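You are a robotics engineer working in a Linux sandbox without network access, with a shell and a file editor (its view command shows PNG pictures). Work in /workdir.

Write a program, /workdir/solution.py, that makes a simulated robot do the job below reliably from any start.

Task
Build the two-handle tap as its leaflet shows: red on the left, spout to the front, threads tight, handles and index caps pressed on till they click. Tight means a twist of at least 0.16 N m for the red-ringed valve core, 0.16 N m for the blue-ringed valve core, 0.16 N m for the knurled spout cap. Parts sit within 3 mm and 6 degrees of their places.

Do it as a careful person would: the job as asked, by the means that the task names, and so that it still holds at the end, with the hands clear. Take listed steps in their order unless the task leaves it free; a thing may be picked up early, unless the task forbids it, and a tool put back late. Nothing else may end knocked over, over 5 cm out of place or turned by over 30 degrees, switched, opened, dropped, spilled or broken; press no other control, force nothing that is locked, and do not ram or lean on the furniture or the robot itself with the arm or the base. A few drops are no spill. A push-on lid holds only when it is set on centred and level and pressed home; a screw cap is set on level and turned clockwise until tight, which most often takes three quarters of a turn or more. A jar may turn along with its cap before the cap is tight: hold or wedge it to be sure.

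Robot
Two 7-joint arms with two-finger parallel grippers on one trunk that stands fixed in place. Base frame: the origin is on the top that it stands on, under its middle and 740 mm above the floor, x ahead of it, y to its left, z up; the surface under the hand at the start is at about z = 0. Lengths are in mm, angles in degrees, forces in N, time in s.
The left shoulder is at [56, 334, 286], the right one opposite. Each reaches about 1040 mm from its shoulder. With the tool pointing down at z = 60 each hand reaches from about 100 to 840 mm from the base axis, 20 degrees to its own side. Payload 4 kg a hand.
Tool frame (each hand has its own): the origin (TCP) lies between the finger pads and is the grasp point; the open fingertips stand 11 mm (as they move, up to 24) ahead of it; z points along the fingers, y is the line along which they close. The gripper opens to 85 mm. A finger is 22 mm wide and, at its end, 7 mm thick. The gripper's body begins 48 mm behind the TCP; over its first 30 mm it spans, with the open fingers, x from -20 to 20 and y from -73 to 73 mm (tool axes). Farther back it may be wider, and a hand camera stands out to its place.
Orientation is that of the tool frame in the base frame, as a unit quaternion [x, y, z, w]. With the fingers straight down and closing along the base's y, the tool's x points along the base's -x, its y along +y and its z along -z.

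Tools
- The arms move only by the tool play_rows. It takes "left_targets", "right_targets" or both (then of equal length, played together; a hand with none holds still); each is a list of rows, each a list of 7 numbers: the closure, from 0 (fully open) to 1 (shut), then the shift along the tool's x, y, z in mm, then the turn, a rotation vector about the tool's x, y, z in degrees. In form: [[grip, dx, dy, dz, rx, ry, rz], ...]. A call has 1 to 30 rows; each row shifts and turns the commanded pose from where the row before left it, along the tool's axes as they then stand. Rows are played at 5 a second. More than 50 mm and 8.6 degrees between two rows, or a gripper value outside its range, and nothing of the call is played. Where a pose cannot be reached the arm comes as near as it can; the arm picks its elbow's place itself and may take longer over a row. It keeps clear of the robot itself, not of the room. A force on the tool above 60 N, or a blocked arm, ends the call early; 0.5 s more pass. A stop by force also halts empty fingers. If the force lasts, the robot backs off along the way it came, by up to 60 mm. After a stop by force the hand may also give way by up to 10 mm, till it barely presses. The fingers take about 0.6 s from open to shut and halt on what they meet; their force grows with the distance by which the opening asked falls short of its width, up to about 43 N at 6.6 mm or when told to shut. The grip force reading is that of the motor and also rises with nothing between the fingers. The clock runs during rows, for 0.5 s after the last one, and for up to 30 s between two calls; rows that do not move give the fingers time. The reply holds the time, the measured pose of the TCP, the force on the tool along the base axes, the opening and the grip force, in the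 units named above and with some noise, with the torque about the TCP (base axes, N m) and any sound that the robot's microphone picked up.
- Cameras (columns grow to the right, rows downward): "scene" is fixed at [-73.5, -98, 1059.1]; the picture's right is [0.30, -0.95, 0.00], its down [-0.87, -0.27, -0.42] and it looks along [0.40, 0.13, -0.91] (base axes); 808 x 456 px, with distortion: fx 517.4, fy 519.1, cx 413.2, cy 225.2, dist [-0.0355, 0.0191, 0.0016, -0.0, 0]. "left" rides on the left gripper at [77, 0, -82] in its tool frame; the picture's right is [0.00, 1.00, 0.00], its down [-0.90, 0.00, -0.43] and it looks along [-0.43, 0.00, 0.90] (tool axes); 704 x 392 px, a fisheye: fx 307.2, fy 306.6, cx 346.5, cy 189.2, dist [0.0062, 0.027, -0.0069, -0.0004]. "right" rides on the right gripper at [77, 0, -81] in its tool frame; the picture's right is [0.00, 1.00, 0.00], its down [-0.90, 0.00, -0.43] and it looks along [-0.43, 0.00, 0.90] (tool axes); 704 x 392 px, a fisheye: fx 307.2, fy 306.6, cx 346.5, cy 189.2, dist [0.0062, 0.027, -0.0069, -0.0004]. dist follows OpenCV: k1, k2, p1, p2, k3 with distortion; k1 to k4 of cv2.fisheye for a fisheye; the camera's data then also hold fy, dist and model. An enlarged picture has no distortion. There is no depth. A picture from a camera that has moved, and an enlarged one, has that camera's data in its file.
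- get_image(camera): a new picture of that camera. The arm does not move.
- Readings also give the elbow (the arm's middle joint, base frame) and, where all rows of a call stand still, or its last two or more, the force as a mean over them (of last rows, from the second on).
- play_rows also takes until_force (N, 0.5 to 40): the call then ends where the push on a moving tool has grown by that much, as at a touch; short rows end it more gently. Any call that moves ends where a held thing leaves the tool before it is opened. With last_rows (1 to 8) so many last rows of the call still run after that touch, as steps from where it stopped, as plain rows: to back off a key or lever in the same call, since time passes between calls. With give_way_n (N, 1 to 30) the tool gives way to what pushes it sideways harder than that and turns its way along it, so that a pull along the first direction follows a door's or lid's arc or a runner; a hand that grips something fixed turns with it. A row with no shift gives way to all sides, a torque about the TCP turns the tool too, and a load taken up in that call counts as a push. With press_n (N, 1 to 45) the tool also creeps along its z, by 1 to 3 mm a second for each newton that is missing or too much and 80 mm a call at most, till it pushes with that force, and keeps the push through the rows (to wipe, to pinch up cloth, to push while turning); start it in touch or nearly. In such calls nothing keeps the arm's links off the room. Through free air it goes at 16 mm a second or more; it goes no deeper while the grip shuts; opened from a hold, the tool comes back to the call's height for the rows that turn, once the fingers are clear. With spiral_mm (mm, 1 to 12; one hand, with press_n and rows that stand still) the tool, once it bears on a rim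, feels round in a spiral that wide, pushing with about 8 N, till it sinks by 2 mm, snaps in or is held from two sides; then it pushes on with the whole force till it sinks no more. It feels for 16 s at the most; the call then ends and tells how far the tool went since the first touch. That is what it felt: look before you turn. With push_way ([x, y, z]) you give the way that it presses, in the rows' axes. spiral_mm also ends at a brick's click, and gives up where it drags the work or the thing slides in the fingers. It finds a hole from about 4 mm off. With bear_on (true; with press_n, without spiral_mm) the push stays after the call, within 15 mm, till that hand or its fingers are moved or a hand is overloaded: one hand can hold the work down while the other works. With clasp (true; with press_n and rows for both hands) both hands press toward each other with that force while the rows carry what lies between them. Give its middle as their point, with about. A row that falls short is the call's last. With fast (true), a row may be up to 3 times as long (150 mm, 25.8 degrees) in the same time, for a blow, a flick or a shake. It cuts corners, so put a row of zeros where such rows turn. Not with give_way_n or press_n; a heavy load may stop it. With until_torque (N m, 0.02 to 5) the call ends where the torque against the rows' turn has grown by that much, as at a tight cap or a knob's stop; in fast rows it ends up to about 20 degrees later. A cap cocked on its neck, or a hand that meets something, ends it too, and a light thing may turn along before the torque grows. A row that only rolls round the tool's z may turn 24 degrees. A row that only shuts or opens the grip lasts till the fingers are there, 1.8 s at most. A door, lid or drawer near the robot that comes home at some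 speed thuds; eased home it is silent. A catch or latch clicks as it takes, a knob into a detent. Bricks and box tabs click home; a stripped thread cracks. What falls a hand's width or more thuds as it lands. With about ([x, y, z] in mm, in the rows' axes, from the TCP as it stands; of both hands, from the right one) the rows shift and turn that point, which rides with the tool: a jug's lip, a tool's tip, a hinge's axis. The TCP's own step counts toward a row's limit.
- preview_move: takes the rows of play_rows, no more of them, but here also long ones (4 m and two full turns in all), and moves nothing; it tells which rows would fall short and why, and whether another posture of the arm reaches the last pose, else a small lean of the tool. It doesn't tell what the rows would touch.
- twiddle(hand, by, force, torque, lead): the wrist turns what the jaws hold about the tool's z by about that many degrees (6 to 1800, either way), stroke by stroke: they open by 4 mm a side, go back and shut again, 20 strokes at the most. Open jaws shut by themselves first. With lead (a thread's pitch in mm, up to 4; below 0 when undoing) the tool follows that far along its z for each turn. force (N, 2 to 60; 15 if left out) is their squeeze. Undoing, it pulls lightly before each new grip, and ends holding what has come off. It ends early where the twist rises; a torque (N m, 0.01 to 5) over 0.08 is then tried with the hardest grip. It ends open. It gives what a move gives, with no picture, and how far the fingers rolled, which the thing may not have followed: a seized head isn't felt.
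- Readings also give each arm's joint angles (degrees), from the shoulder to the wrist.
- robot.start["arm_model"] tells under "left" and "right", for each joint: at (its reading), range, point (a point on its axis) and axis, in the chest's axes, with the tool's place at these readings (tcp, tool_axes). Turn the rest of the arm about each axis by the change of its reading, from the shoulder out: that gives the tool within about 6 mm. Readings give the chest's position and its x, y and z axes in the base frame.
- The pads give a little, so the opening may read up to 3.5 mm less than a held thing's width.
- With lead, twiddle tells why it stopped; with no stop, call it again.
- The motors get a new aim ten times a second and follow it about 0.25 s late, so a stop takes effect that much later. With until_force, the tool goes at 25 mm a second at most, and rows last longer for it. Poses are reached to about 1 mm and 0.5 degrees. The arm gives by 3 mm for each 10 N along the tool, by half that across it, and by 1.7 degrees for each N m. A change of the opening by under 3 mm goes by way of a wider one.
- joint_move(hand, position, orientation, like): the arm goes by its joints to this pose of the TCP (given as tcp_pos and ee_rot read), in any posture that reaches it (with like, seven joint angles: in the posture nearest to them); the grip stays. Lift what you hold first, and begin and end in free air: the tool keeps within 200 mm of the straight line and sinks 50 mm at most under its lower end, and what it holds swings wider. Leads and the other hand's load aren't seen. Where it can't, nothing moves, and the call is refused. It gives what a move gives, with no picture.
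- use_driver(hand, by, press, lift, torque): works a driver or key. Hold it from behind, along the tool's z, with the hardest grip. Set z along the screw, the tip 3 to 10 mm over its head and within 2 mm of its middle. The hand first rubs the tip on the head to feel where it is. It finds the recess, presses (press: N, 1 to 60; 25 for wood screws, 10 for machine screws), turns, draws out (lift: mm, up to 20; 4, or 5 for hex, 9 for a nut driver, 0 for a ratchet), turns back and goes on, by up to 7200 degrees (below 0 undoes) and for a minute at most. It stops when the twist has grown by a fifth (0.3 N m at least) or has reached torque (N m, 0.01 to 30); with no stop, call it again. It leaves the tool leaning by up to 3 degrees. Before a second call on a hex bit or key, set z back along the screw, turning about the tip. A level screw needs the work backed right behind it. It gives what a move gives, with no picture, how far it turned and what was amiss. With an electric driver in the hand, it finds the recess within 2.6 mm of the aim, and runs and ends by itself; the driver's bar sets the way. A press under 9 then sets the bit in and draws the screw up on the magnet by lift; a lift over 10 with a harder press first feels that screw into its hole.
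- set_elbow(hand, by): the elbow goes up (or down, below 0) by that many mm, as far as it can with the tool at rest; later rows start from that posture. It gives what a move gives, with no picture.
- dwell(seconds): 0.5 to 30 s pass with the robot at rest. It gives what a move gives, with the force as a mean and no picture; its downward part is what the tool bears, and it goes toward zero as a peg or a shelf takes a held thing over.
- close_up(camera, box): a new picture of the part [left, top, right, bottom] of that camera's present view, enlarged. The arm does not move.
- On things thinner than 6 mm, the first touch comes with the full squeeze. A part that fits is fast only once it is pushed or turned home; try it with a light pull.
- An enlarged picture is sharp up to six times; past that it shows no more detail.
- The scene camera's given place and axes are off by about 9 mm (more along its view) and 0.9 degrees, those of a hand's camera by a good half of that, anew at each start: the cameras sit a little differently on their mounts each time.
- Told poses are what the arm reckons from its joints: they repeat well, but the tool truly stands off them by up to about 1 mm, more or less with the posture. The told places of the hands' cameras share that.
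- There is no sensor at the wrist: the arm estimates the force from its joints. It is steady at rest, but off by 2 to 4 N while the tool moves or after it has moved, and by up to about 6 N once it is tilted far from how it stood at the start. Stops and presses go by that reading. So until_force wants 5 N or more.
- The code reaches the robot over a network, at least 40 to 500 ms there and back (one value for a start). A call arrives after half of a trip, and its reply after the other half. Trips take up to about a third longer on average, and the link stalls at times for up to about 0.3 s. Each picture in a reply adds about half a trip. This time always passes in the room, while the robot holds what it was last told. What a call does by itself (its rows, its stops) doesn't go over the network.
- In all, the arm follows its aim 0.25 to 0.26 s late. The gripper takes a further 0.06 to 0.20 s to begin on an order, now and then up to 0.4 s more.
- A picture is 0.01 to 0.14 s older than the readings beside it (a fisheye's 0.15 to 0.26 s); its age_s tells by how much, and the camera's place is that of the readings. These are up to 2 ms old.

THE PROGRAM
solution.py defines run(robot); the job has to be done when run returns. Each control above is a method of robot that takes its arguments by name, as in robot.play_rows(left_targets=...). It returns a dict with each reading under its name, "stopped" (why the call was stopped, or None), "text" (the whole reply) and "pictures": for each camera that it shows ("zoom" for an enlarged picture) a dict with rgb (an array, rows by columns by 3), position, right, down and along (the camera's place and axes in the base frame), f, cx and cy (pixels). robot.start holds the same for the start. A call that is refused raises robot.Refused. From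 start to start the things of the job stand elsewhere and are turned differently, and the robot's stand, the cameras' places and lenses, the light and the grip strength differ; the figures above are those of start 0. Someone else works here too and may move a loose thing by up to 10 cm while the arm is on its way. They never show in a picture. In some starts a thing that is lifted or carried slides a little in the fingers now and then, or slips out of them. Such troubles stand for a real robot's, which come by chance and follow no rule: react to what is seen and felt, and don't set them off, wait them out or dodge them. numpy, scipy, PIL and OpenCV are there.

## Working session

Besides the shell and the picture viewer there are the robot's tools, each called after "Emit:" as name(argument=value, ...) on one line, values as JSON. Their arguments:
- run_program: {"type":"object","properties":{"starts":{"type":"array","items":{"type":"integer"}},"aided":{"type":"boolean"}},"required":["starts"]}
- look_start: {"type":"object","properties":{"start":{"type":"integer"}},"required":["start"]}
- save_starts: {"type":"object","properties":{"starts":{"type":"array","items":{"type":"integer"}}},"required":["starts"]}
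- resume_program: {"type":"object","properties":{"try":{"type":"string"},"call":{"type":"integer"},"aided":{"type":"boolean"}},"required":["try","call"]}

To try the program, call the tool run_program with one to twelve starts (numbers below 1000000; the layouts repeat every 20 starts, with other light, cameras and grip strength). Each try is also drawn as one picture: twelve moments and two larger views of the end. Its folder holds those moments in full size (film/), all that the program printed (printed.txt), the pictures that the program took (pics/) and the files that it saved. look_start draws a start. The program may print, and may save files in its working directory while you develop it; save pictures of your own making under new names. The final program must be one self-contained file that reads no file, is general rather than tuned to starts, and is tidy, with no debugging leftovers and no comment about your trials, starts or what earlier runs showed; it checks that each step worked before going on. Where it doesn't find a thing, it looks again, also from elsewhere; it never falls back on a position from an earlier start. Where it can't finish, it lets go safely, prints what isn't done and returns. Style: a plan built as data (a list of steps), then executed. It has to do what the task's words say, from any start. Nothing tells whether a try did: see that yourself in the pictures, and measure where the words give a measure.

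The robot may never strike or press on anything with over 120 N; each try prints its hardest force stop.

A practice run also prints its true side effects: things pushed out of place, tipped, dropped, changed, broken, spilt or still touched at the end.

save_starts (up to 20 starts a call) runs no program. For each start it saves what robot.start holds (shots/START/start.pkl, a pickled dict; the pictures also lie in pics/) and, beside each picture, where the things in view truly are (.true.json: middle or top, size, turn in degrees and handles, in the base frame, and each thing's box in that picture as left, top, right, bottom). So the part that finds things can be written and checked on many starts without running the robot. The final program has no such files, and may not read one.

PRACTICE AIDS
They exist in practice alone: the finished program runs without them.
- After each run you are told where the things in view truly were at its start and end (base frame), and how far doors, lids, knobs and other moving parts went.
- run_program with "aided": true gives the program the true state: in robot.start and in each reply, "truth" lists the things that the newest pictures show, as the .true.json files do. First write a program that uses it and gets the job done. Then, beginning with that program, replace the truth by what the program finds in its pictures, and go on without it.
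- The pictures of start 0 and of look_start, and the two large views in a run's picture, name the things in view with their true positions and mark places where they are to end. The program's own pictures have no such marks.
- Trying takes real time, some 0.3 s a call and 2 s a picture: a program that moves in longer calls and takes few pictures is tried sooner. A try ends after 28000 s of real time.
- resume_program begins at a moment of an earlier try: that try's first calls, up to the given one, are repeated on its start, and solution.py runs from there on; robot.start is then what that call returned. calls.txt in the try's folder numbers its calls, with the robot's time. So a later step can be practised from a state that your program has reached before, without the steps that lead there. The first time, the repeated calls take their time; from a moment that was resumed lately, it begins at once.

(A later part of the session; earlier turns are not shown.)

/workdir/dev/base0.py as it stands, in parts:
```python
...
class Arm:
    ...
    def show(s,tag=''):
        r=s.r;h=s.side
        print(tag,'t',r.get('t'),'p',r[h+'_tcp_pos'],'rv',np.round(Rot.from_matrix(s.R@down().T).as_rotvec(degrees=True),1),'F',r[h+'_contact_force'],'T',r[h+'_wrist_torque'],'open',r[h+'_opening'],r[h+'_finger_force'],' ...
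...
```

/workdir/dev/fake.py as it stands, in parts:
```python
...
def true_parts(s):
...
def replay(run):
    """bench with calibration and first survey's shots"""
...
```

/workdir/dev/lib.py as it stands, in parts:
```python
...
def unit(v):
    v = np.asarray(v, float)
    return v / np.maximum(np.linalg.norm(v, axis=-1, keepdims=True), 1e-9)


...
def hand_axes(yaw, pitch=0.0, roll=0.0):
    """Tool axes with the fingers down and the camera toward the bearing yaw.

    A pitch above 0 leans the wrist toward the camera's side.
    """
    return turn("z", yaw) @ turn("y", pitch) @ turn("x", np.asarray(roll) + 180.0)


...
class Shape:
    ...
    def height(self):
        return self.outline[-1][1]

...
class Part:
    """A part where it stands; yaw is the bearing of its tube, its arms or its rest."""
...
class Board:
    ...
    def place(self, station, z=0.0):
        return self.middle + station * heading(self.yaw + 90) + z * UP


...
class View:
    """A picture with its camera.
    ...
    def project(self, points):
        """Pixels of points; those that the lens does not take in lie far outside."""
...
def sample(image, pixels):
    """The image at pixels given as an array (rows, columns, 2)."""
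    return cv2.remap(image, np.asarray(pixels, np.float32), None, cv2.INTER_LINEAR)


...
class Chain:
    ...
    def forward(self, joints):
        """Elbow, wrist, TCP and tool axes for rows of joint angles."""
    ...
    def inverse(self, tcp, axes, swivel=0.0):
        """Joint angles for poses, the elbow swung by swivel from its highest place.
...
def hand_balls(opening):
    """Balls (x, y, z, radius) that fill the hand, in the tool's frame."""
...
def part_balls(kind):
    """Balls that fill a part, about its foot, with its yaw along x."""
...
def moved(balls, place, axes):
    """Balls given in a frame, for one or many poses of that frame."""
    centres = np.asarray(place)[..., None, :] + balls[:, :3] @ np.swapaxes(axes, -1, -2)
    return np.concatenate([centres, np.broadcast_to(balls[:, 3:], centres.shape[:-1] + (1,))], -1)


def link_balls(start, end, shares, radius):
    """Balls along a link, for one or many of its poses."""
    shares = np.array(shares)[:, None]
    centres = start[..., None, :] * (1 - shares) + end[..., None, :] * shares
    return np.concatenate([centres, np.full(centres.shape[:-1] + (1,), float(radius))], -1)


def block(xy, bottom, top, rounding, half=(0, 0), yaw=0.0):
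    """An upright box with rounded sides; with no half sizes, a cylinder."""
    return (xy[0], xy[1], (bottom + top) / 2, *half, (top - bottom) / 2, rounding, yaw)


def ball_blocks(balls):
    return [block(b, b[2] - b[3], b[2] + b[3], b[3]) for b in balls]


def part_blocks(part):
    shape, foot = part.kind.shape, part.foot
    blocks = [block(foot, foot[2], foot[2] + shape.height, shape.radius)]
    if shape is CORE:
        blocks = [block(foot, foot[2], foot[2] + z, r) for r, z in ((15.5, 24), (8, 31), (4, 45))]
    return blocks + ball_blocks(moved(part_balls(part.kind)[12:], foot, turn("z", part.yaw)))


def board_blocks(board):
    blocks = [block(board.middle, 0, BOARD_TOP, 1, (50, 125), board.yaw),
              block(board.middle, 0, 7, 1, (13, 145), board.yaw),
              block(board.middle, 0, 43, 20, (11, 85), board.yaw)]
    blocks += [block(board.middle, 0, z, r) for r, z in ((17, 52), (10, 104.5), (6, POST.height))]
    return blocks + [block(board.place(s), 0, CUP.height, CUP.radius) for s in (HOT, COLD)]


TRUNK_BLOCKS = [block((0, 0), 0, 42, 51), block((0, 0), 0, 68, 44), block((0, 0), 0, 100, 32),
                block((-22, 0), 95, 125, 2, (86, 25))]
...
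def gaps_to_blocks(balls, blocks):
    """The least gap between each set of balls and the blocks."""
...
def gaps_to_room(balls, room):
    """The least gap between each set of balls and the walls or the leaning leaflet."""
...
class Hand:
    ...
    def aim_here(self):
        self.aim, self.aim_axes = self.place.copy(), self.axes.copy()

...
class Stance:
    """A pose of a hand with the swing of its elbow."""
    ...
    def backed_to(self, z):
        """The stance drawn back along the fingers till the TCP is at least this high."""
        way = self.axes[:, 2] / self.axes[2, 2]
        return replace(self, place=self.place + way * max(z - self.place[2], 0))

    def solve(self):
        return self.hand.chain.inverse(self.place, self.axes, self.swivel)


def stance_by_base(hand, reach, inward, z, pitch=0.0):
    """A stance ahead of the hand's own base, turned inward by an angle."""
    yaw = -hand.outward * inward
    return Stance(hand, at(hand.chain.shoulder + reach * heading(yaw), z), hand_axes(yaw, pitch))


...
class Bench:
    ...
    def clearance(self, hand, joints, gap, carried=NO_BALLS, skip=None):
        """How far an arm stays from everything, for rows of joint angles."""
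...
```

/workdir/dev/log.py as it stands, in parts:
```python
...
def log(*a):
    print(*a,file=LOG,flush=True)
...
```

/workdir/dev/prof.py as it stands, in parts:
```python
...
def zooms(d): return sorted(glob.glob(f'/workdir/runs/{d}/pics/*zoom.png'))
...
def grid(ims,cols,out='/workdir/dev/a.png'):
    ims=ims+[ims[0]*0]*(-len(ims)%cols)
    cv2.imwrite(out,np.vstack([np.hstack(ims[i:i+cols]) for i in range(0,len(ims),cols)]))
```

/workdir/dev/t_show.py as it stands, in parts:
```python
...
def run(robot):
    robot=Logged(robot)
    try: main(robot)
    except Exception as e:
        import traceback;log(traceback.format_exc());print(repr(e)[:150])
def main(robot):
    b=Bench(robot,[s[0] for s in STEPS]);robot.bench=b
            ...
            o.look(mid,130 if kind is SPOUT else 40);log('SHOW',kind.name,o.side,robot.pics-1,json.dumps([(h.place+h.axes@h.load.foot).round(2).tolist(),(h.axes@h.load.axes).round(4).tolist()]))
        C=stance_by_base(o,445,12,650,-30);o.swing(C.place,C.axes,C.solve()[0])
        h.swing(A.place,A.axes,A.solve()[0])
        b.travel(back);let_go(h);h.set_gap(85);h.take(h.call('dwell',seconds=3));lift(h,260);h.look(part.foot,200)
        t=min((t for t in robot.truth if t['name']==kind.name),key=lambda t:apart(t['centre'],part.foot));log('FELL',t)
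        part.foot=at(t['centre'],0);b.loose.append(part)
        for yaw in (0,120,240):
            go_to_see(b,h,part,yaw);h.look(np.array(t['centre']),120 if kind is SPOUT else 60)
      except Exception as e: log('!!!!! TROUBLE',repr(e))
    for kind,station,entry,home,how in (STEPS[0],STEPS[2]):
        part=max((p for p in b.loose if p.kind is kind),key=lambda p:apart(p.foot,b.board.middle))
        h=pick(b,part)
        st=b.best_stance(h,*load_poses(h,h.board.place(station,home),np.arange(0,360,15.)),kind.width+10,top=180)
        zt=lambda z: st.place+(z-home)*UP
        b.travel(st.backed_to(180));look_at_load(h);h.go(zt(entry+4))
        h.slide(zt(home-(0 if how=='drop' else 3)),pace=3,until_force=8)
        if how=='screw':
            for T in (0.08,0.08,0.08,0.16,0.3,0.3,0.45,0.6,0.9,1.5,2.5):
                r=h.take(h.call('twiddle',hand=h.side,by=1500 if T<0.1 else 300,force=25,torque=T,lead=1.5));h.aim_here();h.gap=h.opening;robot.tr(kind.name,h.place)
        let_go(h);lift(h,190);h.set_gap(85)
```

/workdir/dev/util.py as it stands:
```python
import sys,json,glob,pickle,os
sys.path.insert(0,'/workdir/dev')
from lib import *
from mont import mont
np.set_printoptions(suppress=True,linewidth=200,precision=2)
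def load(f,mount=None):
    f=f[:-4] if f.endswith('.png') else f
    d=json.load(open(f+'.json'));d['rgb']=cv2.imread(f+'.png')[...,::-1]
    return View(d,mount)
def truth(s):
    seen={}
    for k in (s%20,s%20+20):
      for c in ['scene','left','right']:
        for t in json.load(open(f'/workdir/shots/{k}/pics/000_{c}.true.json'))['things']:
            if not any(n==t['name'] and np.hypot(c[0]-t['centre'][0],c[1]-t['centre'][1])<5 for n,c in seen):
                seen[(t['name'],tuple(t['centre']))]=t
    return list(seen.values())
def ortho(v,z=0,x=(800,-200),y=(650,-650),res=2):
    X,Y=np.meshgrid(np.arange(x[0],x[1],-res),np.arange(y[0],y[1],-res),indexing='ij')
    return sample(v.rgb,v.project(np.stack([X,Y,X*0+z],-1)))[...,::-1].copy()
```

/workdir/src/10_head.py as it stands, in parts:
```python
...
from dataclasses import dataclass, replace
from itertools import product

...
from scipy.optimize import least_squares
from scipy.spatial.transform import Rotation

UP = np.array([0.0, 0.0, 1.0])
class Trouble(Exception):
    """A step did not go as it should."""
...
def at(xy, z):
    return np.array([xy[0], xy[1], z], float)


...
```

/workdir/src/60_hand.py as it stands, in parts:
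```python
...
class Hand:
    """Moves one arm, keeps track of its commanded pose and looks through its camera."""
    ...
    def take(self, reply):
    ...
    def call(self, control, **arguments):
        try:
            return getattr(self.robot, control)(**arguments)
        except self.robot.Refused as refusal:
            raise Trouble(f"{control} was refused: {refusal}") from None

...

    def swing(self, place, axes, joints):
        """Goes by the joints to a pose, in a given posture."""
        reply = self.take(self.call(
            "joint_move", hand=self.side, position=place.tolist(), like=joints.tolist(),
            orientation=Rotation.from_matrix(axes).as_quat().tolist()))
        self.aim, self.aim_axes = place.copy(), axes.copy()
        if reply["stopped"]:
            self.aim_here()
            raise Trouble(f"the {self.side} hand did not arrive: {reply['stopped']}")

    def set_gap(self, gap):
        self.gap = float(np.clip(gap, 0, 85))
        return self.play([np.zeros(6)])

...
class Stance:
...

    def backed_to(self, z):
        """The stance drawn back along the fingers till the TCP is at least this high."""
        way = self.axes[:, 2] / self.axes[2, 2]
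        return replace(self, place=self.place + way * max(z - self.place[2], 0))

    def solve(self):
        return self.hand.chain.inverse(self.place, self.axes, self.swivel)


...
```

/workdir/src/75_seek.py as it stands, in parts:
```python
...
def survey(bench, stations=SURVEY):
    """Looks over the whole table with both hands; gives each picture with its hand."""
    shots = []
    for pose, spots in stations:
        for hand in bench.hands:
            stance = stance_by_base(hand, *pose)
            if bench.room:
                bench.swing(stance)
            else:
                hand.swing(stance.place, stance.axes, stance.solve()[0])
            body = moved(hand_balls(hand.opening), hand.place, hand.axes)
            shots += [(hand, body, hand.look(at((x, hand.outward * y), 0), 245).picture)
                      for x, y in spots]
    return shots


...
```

View /workdir/dev/a.png

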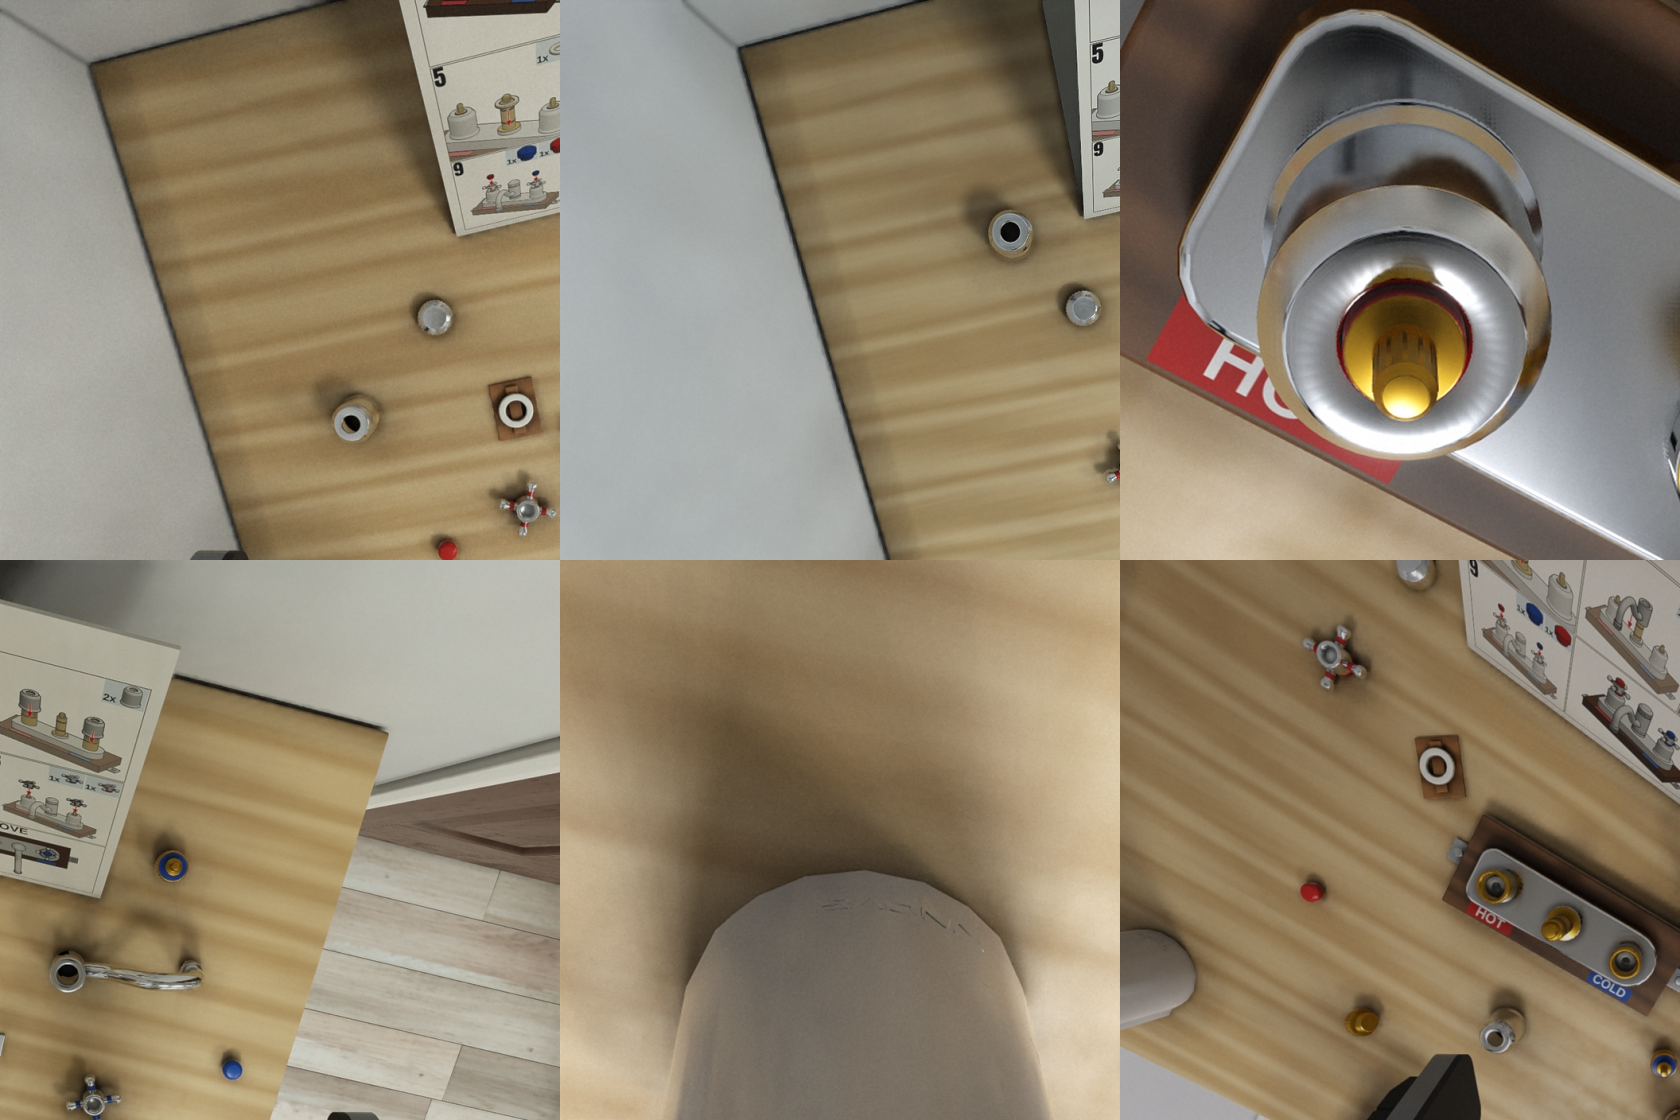

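```bash
cd /workdir && grep -B4 -m1 "TROUBLE" runs/015_start0/log.txt | cut -c1-170; grep -B2 -m1 "REFUSED" runs/015_start0/log.txt | cut -c1-250; cat > /tmp/e2.py <<'EOF'
import sys; sys.path.insert(0,'/workdir/dev')
from fake import *
def setq(h,q):
    h.joints=np.array(q,float);_,_,h.place,h.axes=h.chain.forward(h.joints);h.aim_here()
def dbg(b,goal):
    h=goal.hand;here=Stance(h,h.aim,h.aim_axes,0)
    print('goal',goal.place,goal.solve(),goal.swivel)
    for z in (0,230,380):
        st=[here.backed_to(z)]*bool(here.place[2]<z-5)+[goal.backed_to(z)]*bool(goal.place[2]<z-5)+[goal]
        way=[h.joints]
        for s in st: way.extend(np.linspace(way[-1],s.solve()[0],8))
        print(z,[round(float(s.solve()[1])) for s in st],b.clearance(h,np.array(way),h.opening).round().astype(int))
b,shots,s=replay('014_start25');b.loose=[Part(*t) for t in true_parts(s)]
L,R=b.hands;setq(R,stance_by_base(R,445,12,650,-30).solve()[0]);setq(L,[103,32,1,76,0,73,98]);L.opening=49
dbg(b,Stance(L,np.array([7.1,-200.5,36.3]),hand_axes(60,15)).backed_to(140))
b,shots,s=replay('015_start0');b.loose=[Part(*t) for t in true_parts(s)]
L,R=b.hands;setq(L,stance_by_base(L,445,12,650,-30).solve()[0]);setq(R,Stance(R,np.array([177,225,140.]),hand_axes(120)).solve()[0])
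dbg(b,Stance(R,np.array([177,225,140.]),hand_axes(220)))
EOF
python3 /tmp/e2.py
```

```text
  #66 dwell r seconds=3 > t198 p[195.1,223.1,140.1] F[-1.5,2.3,0.1] T-0.12 o85.1
  #67 rows r 6x[0,0,0,-20.0] > t200 p[195.5,222.6,260.2] F[-1.1,2.3,-0.6] T0.02 o85.1
  #68 cu r > pic21
FELL {'name': 'valve seat', 'centre': [177.0, 225.0, 7.0], 'size': [22.0, 21.0, 14.0], 'yaw': 9.0, 'tilt': 0, 'foot_top_z': [0.0, 14.0]}
!!!!! TROUBLE Trouble('the right hand has no clear way')
   HELD chrome shroud [ 0.   0.3 15.6] tilt -0 exp [ 0.3  0.  16.2]
  #108 jm l > t307 p[380.0,30.0,330.2] F[-1.1,-1.6,-3.1] T0.21 o39.5 q[44,18,1,81,0,82,-43]
  # joint_move left {'hand': 'left', 'position': [380.0, 30.0, 330.0], 'like': [-0.8590264151781284, 25.47333835226921, -2.0619567223947715e-16, 128.2722595722194, -84.77452152540441, 81.41924504617498, -26.571539187258], 'orientation': [0.5416752204
goal [  20.99 -176.44  140.  ] (array([  89.85,   29.38,   -0.  ,  103.42,  -13.15,   34.86, -139.86]), np.float64(35.143798309507474)) 0.0
0 [35] [ 9  9 20 24  4 -8 24 16 24]
230 [33, 35] [ 9  9 24 24  5  6 24 24 24 24 24 24 24 24 24 24 24]
380 [19, 32, 35] [ 9  9 11 13 17 21 22 23 24 24 24 24  7 22 24 24 24 24 24 24 24 24 24 24 24]
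goal [177. 225. 140.] (array([ 78.1 ,  43.1 ,   0.  ,  74.08,  -0.  ,  62.82, 141.9 ]), np.float64(33.09573428450824)) 0.0
0 [33] [-20 -20 -27 -25 -14  -5   2   6  -1]
230 [41, 33, 33] [-20 -20 -20 -21 -21 -21 -21 -20 -20 -20 -27 -25 -14  -5   2   6  -1  -1  -2  -2  -2  -2  -2  -2  -1]
380 [13, 13, 33] [-20 -20 -22 -22 -22 -22 -22 -22 -20 -20 -27 -25 -14  -5   2   6  -1  -1  -5  -7  -7  -7  -7  -5  -1]
```

```bash
cd /workdir && cat > src/70_bench.py <<'EOF'
# ---------------------------------------------------------------- moving over the table

NO_BALLS = np.zeros((0, 4))
CRUISE = 140.0      # with the TCP this high, hand and load pass over every loose part
ROOMY = 12.0        # a gap that is wide enough to swing through without care
JOINT_SWEEP = np.array([1, 1, 1, 1, 0.5, 0.5, 0.2])


class Bench:
    """What is known of the table, and the moves of the two hands over it."""

    def __init__(self, robot, kinds):
        self.hands = [Hand(robot, side) for side in ("left", "right")]
        self.wanted = list(kinds)
        self.room = self.board = None
        self.loose, self.fitted, self.mistaken, self.failed = [], [], [], []

    def other(self, hand):
        return self.hands[hand is self.hands[0]]

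    def blocks(self, skip=None):
        parts = [part for part in self.loose + self.fitted if part is not skip]
        return board_blocks(self.board) + [b for part in parts for b in part_blocks(part)]

    def robot_blocks(self):
        return TRUNK_BLOCKS + [block(hand.chain.shoulder, 0, 335, 50) for hand in self.hands]

    def clearance(self, hand, joints, gap, carried=NO_BALLS, skip=None):
        """How far an arm stays from everything, for rows of joint angles."""
        elbow, wrist, tcp, axes = hand.chain.forward(joints)
        other = self.other(hand)
        gripper = moved(np.vstack([hand_balls(gap), carried]), tcp, axes)
        upper = link_balls(hand.chain.shoulder + 0 * elbow, elbow, (0.25, 0.5, 0.75, 1), 46)
        lower = np.concatenate([gripper, link_balls(elbow, wrist, (0, 0.33, 0.66), 48)], -2)
        robot = (self.robot_blocks() + ball_blocks(other.arm_balls() + [0, 0, 0, 15])
                 + [block(other.place, other.place[2] - 30, 1200, 110)])
        between = gripper[..., :, None, :3] - upper[..., None, :, :3]
        own = (np.linalg.norm(between, axis=-1).min(axis=-1) - gripper[..., 3] - 46).min(axis=-1)
        large = np.minimum.reduce([own, gaps_to_room(lower, self.room), gaps_to_blocks(lower, robot)])
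        table = (gripper[..., 2] - gripper[..., 3] + 10 * (gripper[..., 3] < 10)).min(axis=-1)
        return np.minimum.reduce([large - 6, table, gaps_to_blocks(gripper, self.blocks(skip))])

    def best_stance(self, hand, places, axes, gap, costs=0.0, top=CRUISE, skip=None):
        """Of some poses, the best one that the hand can come down to from a height."""
        costs = costs + np.zeros(len(places))
        for failed in self.failed:
            costs += 40 * ((failed.hand is hand) & (np.linalg.norm(places - failed.place, axis=1) < 20)
                           & ((axes * failed.axes).sum(axis=(1, 2)) > 2.8))
        ways = places[:, None] + np.maximum(top - places[:, 2:], 0)[:, None] * np.outer(
            (0, 0.1, 0.22, 0.4, 0.7, 1), UP)
        best = None
        for swivel in (0, 20, -20, 40, -40):
            toll = costs + 0.5 * abs(swivel)
            joints, spare = hand.chain.inverse(ways, axes[:, None], swivel)
            smooth = np.abs(np.diff(joints, axis=1)).max(axis=(1, 2)) < 30
            able = np.flatnonzero((spare.min(axis=1) > 3) & smooth
                                  & (toll < (best.cost if best else np.inf)))
            if not len(able):
                continue
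            room = self.clearance(hand, joints[able], gap, skip=skip).min(axis=1)
            wrist = joints[able, 0, 6]
            cost = (toll[able] + 3 * np.maximum(8 - room, 0) + np.where(room < 1, np.inf, 0)
                    + 0.01 * np.abs(wrist - hand.joints[6]) + (wrist / 100) ** 4)
            if cost.min() < (best.cost if best else np.inf):
                k = able[cost.argmin()]
                best = Stance(hand, places[k], axes[k], swivel, cost.min())
        return best

    def route(self, goal):
        """Joint angles through which an arm swings clear of everything to a stance."""
        hand = goal.hand
        carried = hand.load.balls() if hand.load else NO_BALLS
        ends = [hand.joints, goal.solve()[0]]

        def room(a, b):
            way = np.linspace(a, b, 2 + int(np.abs((b - a) * JOINT_SWEEP).max() / 1.5))
            return self.clearance(hand, way, hand.opening, carried).min()

        tightest = min(room(end, end) for end in ends) - 1
        if room(*ends) >= min(ROOMY, tightest):
            return []
        here = Stance(hand, hand.place, hand.axes, hand.swivel)
        raised = [end.raised_to(z).solve() for end in (here, goal) for z in (180, 240, 330)
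                  if end.place[2] < z - 5]
        nodes = ends + [joints for joints, spare in raised if spare > 2]
        nodes += [np.append(stance_by_base(hand, *hub).solve()[0][:6], end[6]) for end in ends
                  for hub in ((380, 45, 260), (350, 25, 420))]
        weights = np.zeros((len(nodes), len(nodes)))
        for i, j in combinations(range(len(nodes)), 2):
            gap = room(nodes[i], nodes[j])
            weights[i, j] = (gap >= min(1, tightest)) * (
                20 + np.abs(nodes[i] - nodes[j]).max() + 20 * max(ROOMY - gap, 0))
        _, onward = dijkstra(weights, directed=False, indices=1, return_predecessors=True)
        if onward[0] < 0:
            raise Trouble(f"the {hand.side} hand has no clear way")
        way = [onward[0]]
        while way[-1] != 1:
            way.append(onward[way[-1]])
        return [nodes[k] for k in way[:-1]]

    def swing(self, goal):
        """Takes a hand to a stance on a clear way."""
        for joints in self.route(goal):
            goal.hand.swing(joints)
        goal.hand.swing(goal.solve()[0])
        goal.hand.swivel = goal.swivel

    def park(self, hand):
        rest = stance_by_base(hand, 445, 12, 650, -30)
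        if np.linalg.norm(hand.place - rest.place) > 20:
            self.swing(rest)

    def travel(self, goal):
        """Parks the other hand, then takes this one to a stance."""
        self.park(self.other(goal.hand))
        self.swing(goal)


EOF
python3 - <<'EOF'
import re
def sub(f,a,b):
    s=open(f).read();assert a in s,(f,a);open(f,'w').write(s.replace(a,b))
sub('src/10_head.py','from itertools import product','from itertools import combinations, product')
sub('src/10_head.py','from scipy.spatial','from scipy.sparse.csgraph import dijkstra\nfrom scipy.spatial')
s=open('src/60_hand.py').read()
a=s.index('    def swing(');b=s.index('    def set_gap')
s=s[:a]+'''    def swing(self, joints, splits=2):
        """Goes by the joints to a posture; in shorter legs if the robot finds no way in one."""
        _, _, place, axes = self.chain.forward(joints)
        try:
            reply = self.take(self.call(
                "joint_move", hand=self.side, position=place.tolist(), like=joints.tolist(),
                orientation=Rotation.from_matrix(axes).as_quat().tolist()))
        except Trouble:
            if not splits:
                raise
            self.swing((self.joints + joints) / 2, splits - 1)
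            return self.swing(joints, splits - 1)
        self.aim, self.aim_axes = place, axes
        if reply["stopped"]:
            self.aim_here()
            raise Trouble(f"the {self.side} hand did not arrive: {reply['stopped']}")

    def arm_balls(self):
        """Balls that fill the arm as it stands."""
        elbow, wrist, tcp, _ = self.chain.forward(self.joints)
        links = ((self.chain.shoulder, elbow, 1), (elbow, wrist, 1), (wrist, tcp, 0.6))
        return np.vstack([link_balls(a, b, np.linspace(0, end, 7), 48) for a, b, end in links])

'''+s[b:]
a=s.index('    def backed_to');b=s.index('    def solve')
s=s[:a]+'''    def raised_to(self, z):
        return replace(self, place=at(self.place, max(z, self.place[2])))

'''+s[b:]
s=s.rstrip()+'''

    def balls(self):
        return moved(part_balls(self.part.kind), self.foot, self.axes)


'''
open('src/60_hand.py','w').write(s)
sub('src/75_seek.py','hand.swing(stance.place, stance.axes, stance.solve()[0])','hand.swing(stance.solve()[0])')
for f in ('src/80_pick.py','dev/t_show.py','dev/t_second.py'): sub(f,'backed_to','raised_to')
s=open('dev/t_show.py').read()
s=re.sub(r'swing\((\w)\.place,\w\.axes,',r'swing(',s)
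s=s.replace("      except Exception as e: log('!!!!! TROUBLE',repr(e))","      except Exception as e:\n        log('!!!!! TROUBLE',repr(e))\n        if h.load: raise")
open('dev/t_show.py','w').write(s)
EOF
dev/build.sh dev/log.py dev/t_show.py; python3 - <<'EOF'
import sys,time; sys.path.insert(0,'/workdir/dev')
from fake import *
def setq(h,q):
    h.joints=np.array(q,float);_,_,h.place,h.axes=h.chain.forward(h.joints);h.aim_here()
b,shots,s=replay('014_start25');b.loose=[Part(*t) for t in true_parts(s)]
L,R=b.hands;setq(R,stance_by_base(R,445,12,650,-30).solve()[0]);setq(L,[103,32,1,76,0,73,98]);L.opening=49
g=Stance(L,np.array([7.1,-200.5,36.3]),hand_axes(60,15)).raised_to(140)
t=time.time();print(b.route(g),time.time()-t, L.chain.forward(g.solve()[0])[2]-g.place)
EOF
```

```text
[array([  45.  ,   12.69,    0.  ,  101.12,   -0.  ,   66.19, -142.86])] 0.2302708625793457 [-0. -0. -0.]
```

Emit:
run_program(starts=[0], aided=true)

```text
start 0: the program ran to its end; ended at 1149 s after 332 calls; force stops 0; side effects: none; picture: runs/016_start0/film.png
truly, at the start (base frame, mm): valve seat middle [195.0, 223.0, 7.0], turned 28.0 degrees; chrome shroud middle [295.0, 173.0, 22.0], turned -102.0 degrees; valve seat middle [397.0, -365.0, 7.0], turned 7.0 degrees; chrome shroud middle [340.0, -359.0, 22.0], turned -21.0 degrees; slide ring middle [445.0, 195.0, 10.0], turned -85.0 degrees; swivel spout middle [441.0, -204.0, 40.0], turned 2.0 degrees; red-ringed valve core middle [284.0, 275.0, 23.0], turned -145.0 degrees; red-ringed cross handle middle [477.0, 278.0, 12.0], turned -92.0 degrees; red index cap middle [179.0, 286.0, 8.0], turned -51.0 degrees; blue-ringed valve core middle [268.0, -101.0, 23.0], turned -110.0 degrees;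 blue-ringed cross handle middle [367.0, -263.0, 12.0], turned -96.0 degrees; blue index cap middle [246.0, -360.0, 8.0], turned -115.0 degrees; knurled spout cap middle [349.0, 245.0, 10.0], turned -82.0 degrees; two-handle tap leaflet middle [598.0, 2.0, 133.0], turned -89.0 degrees; ring rest middle [445.0, 195.0, 4.0], turned -85.0 degrees
truly, at the end (base frame, mm): valve seat middle [195.0, 224.0, 7.0], turned 24.0 degrees; chrome shroud middle [296.0, 173.0, 22.0], turned -107.0 degrees; valve seat middle [355.0, 72.0, 51.0], turned 66.0 degrees; chrome shroud middle [340.0, -359.0, 22.0], turned -21.0 degrees; slide ring middle [445.0, 195.0, 10.0], turned -75.0 degrees; swivel spout middle [437.0, -178.0, 40.0], turned -3.0 degrees; red-ringed valve core middle [355.0, 72.0, 81.0], turned -157.0 degrees; red-ringed cross handle middle [477.0, 278.0, 12.0], turned -92.0 degrees; red index cap middle [179.0, 286.0, 8.0], turned -51.0 degrees; blue-ringed valve core middle [230.0, -86.0, 15.0], turned -112.0 degrees; blue-ringed cross handle middle [367.0, -263.0, 12.0], turned -96.0 degrees; blue index cap middle [244.0, -228.0, 8.0], turned -158.0 degrees; knurled spout cap middle [349.0, 244.0, 10.0], turned -87.0 degrees; ring rest middle [445.0, 195.0, 4.0], turned -85.0 degrees; two-handle tap leaflet middle [598.0, 2.0, 133.0], turned -89.0 degrees
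```

```bash
cd /workdir; grep -E "TROUBLE|FELL|SLID|REFUSED" runs/016_start0/log.txt | cut -c1-150 | head -20; grep -A1 twiddle runs/016_start0/log.txt | sed 's/force=25//; s/lead=1.5//; s/F\[[^]]*\]//; s/red-ringed valve core//; s/the twist at the wrist//' | cut -c1-200 | head -24; python3 - <<'EOF'
import sys; sys.path.insert(0,'/workdir/dev')
from prof import *
a=zooms('016_start0')
I=[int(l[:l.index('[')].split()[-1]) for l in open('runs/016_start0/log.txt') if l.startswith('SHOW')];print(I)
grid([cv2.resize(cv2.imread(a[i]),(470,470),interpolation=cv2.INTER_AREA) for i in I],4)
EOF
```

```text
FELL {'name': 'valve seat', 'centre': [195.0, 224.0, 7.0], 'size': [22.0, 21.0, 14.0], 'yaw': 24.0, 'tilt': 0, 'foot_top_z': [0.0, 14.0]}
   SLID blue-ringed valve core [ 0.2 -0.  15.6] tilt -0 exp [-0.   0.  12.5]
   SLID blue-ringed valve core [ 0.4 -0.2 20.4] tilt 1 exp [-0.   0.  12.5]
FELL {'name': 'blue-ringed valve core', 'centre': [230.0, -86.0, 15.0], 'size': [30.0, 30.0, 45.0], 'yaw': -112.0, 'tilt': 90, 'foot_top_z': [0.0, 31.
  # joint_move left {'hand': 'left', 'position': [379.9999999999998, 30.000000000000174, 329.9999999999998], 'like': [43.1523897340054, 17.68601002024
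FELL {'name': 'chrome shroud', 'centre': [296.0, 173.0, 22.0], 'size': [44.0, 44.0, 44.0], 'yaw': -107.0, 'tilt': 0, 'foot_top_z': [0.0, 44.0]}
   SLID slide ring [-0.2 -0.  15.3] tilt 2 exp [ 0.2  0.  19.2]
FELL {'name': 'slide ring', 'centre': [445.0, 195.0, 10.0], 'size': [34.0, 32.0, 5.0], 'yaw': -75.0, 'tilt': 0, 'foot_top_z': [7.0, 12.0]}
FELL {'name': 'knurled spout cap', 'centre': [349.0, 244.0, 10.0], 'size': [33.0, 33.0, 20.0], 'yaw': -87.0, 'tilt': 0, 'foot_top_z': [0.0, 20.0]}
FELL {'name': 'red-ringed cross handle', 'centre': [477.0, 278.0, 12.0], 'size': [58.0, 58.0, 24.0], 'yaw': -92.0, 'tilt': 0, 'foot_top_z': [0.0, 24.0
FELL {'name': 'blue index cap', 'centre': [244.0, -228.0, 8.0], 'size': [20.0, 20.0, 17.0], 'yaw': -158.0, 'tilt': 0, 'foot_top_z': [0.0, 17.0]}
  # joint_move right {'hand': 'right', 'position': [380.0, -30.0, 329.99999999999994], 'like': [-0.8591461925384803, 25.473365841760625, -3.0929369652
FELL {'name': 'swivel spout', 'centre': [437.0, -178.0, 40.0], 'size': [34.0, 151.0, 79.0], 'yaw': -3.0, 'tilt': 0, 'foot_top_z': [0.0, 79.0]}
  #317 twiddle r by=1500  torque=0.08  > t938 p[355.1,71.8,94.8]  T-0.16 o45.1 fingers rolled: 890.0 strokes: 6
   TRUTH  [355.0, 72.0, 82.0] yaw 31.0 tilt 0
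  #318 twiddle r by=1500  torque=0.08  > t965 p[354.9,72.0,94.8]  T0.1 o45.1 fingers rolled: 143.0 strokes: 3 stopped:  rose to the torque asked for
   TRUTH  [355.0, 72.0, 81.0] yaw -141.0 tilt 0
  #319 twiddle r by=1500  torque=0.08  > t977 p[354.9,72.0,94.8]  T-0.02 o45.1 fingers rolled: 0.0 strokes: 2 stopped:  rose to the torque asked for
   TRUTH  [355.0, 72.0, 81.0] yaw -142.0 tilt 0
  #320 twiddle r by=300  torque=0.16  > t990 p[354.9,72.1,94.8]  T-0.22 o44.8 fingers rolled: 2.0 strokes: 2 stopped:  rose to the torque asked for
   TRUTH  [355.0, 72.0, 81.0] yaw -147.0 tilt 0
  #321 twiddle r by=300  torque=0.3  > t1003 p[355.1,72.2,94.6]  T0.04 o45.1 fingers rolled: 2.0 strokes: 2 stopped:  rose to the torque asked for
   TRUTH  [355.0, 72.0, 81.0] yaw -157.0 tilt 0
  #322 twiddle r by=300  torque=0.3  > t1015 p[355.1,72.7,94.4]  T-0.36 o45.1 fingers rolled: 2.0 strokes: 2 stopped:  rose to the torque asked for
   TRUTH  [355.0, 72.0, 81.0] yaw -159.0 tilt 0
  #323 twiddle r by=300  torque=0.45  > t1028 p[355.3,72.9,94.5]  T-0.01 o45.1 fingers rolled: 2.0 strokes: 2 stopped:  rose to the torque asked for
   TRUTH  [355.0, 72.0, 81.0] yaw -159.0 tilt 0
  #324 twiddle r by=300  torque=0.6  > t1052 p[356.2,72.5,94.3]  T-0.1 o45.1 fingers rolled: 34.0 strokes: 2 stopped:  rose to the torque asked for
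   TRUTH  [355.0, 72.0, 81.0] yaw -160.0 tilt 0
  #325 twiddle r by=300  torque=0.9  > t1085 p[354.9,71.9,95.4]  T-0.1 o45.1 fingers rolled: 182.0 strokes: 4 stopped: it turns too hard, or the strokes slip, at about 0.73 N m
   TRUTH  [355.0, 72.0, 81.0] yaw -159.0 tilt 0
  #326 twiddle r by=300  torque=1.5  > t1115 p[355.9,72.0,96.1]  T0.14 o45.1 fingers rolled: 160.0 strokes: 4 stopped: it turns too hard, or the strokes slip, at about 0.74 N m
   TRUTH  [355.0, 72.0, 81.0] yaw -160.0 tilt 0
  #327 twiddle r by=300  torque=2.5  > t1145 p[355.5,72.0,97.2]  T-0.09 o45.1 fingers rolled: 140.0 strokes: 4 stopped: it turns too hard, or the strokes slip, at about 0.76 N m
   TRUTH  [355.0, 72.0, 81.0] yaw -157.0 tilt 0
[19, 20, 26, 27, 33, 34, 40, 41, 47, 48, 54, 55, 61, 62, 68, 69]
```

View /workdir/dev/a.png

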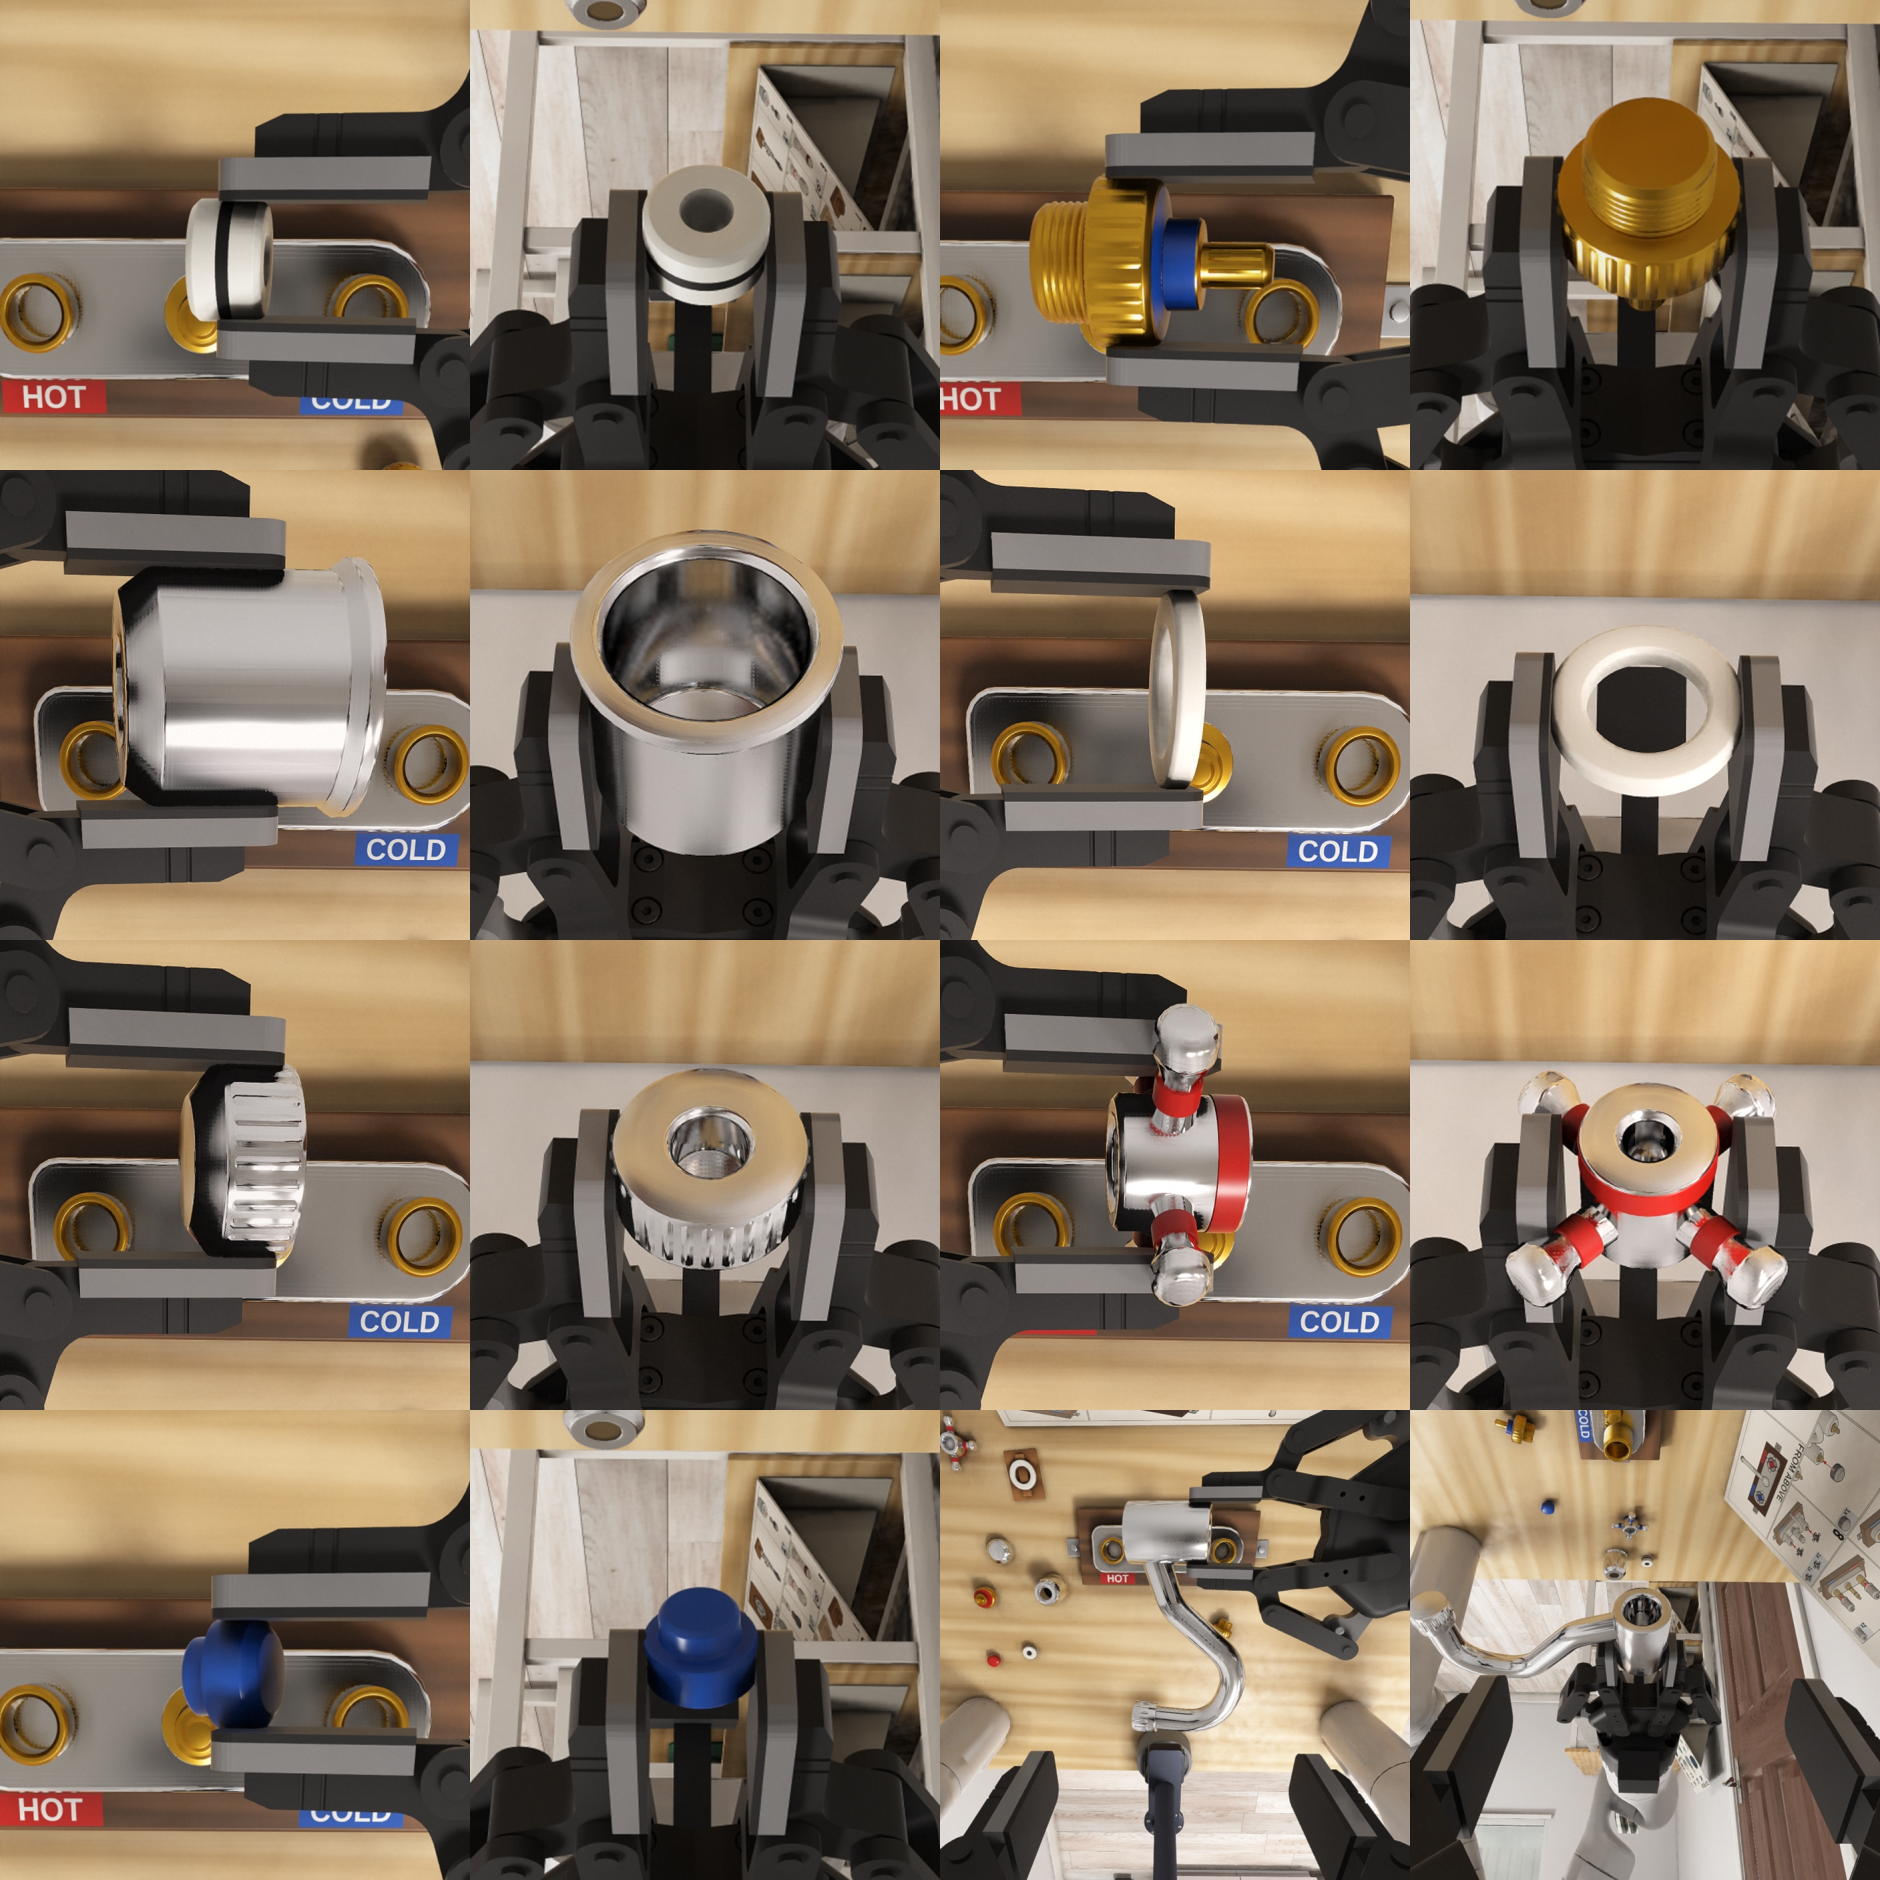

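```bash
cd /workdir
grep -B3 "SLID" runs/016_start0/log.txt | cut -c1-140 | head -14; python3 - <<'EOF'
import sys; sys.path.insert(0,'/workdir/dev')
from fake import *
b,_,_=replay('016_start0');a=zooms('016_start0')
S=[]
for l in open('runs/016_start0/log.txt'):
    if l.startswith('SHOW'):
        w=l[:l.index('[')].split();f,ax=json.loads(l[l.index('['):]);S.append((' '.join(w[1:-2]),w[-2],int(w[-1]),np.array(f),np.array(ax)))
pickle.dump(S,open('dev/show.pkl','wb'))
ims=[]
for n,side,i,f,ax in [S[k] for k in (2,4,8,10,12,14)]:
    h=b.hands[side=='right'];v=View(load(a[i]).picture,h.mount,h.drift)
    z=ax[:,2];x=unit(np.cross(z,v.origin-f));sp='swivel' in n
    if sp:x=ax[:,0]
    k=3.6 if sp else 10;x0=-22 if sp else -30;z1=110 if sp else 52
    X,Z=np.meshgrid(x0+np.arange(600)/k,z1-np.arange(580)/k)
    im=sample(v.rgb,v.project(f+X[...,None]*x+Z[...,None]*z))[...,::-1].copy()
    st=10 if sp else 5
    for xx in range(-30,150,st):
        for zz in range(-10,110,st): cv2.circle(im,(int((xx-x0)*k),int((z1-zz)*k)),2 if xx==0 or zz==0 else 1,(0,255,0),-1)
    ims.append(im)
grid(ims,3)
EOF
```

```text
  #83 rows r 6x[1.0,0,0,-17.4] > t241 p[267.8,-101.6,140.1] F[-1.1,0.2,-1.9] T-0.25 o30.0
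   HELD blue-ringed valve core [-0.4 -0.3 12.1] tilt 0 exp [-0.   0.  12.5]
  #84 jm r > t250 p[379.8,-30.0,329.6] F[0,1.5,-0.5] T-0.25 o30.0 q[44,18,1,81,0,82,-43]
   SLID blue-ringed valve core [ 0.2 -0.  15.6] tilt -0 exp [-0.   0.  12.5]
--
  #92 jm l > t272 p[495.0,237.3,649.7] F[0.1,-1.2,-2.7] T-0.03 o85.1 q[12,8,0,38,0,103,0]
  #93 jm r > t277 p[380.2,-30.0,329.9] F[-1.1,1.0,-1.3] T-0.08 o30.0 q[42,18,-1,81,0,82,-43]
  #94 jm r > t285 p[267.4,-101.1,140.4] F[-1.0,1.4,-1.7] T-0.15 o30.0 q[45,15,-3,126,1,40,101]
   SLID blue-ringed valve core [ 0.4 -0.2 20.4] tilt 1 exp [-0.   0.  12.5]
--
SHOW slide ring right 41 [[379.94, 8.78, 326.16], [[-0.5882, -0.8087, 0.0019], [0.1419, -0.1009, 0.9847], [-0.7962, 0.5795, 0.1741]]]
  #154 jm r > t442 p[495.7,-237.3,650.3] F[2.5,1.6,-0.4] T-0.14 o85.1 q[12,8,1,38,0,104,0]
  #155 jm l > t447 p[380.1,29.9,330.3] F[0.4,-1.4,-3.2] T0.04 o32.5 q[43,18,0,81,0,81,-43]
   SLID slide ring [-0.2 -0.  15.3] tilt 2 exp [ 0.2  0.  19.2]
```

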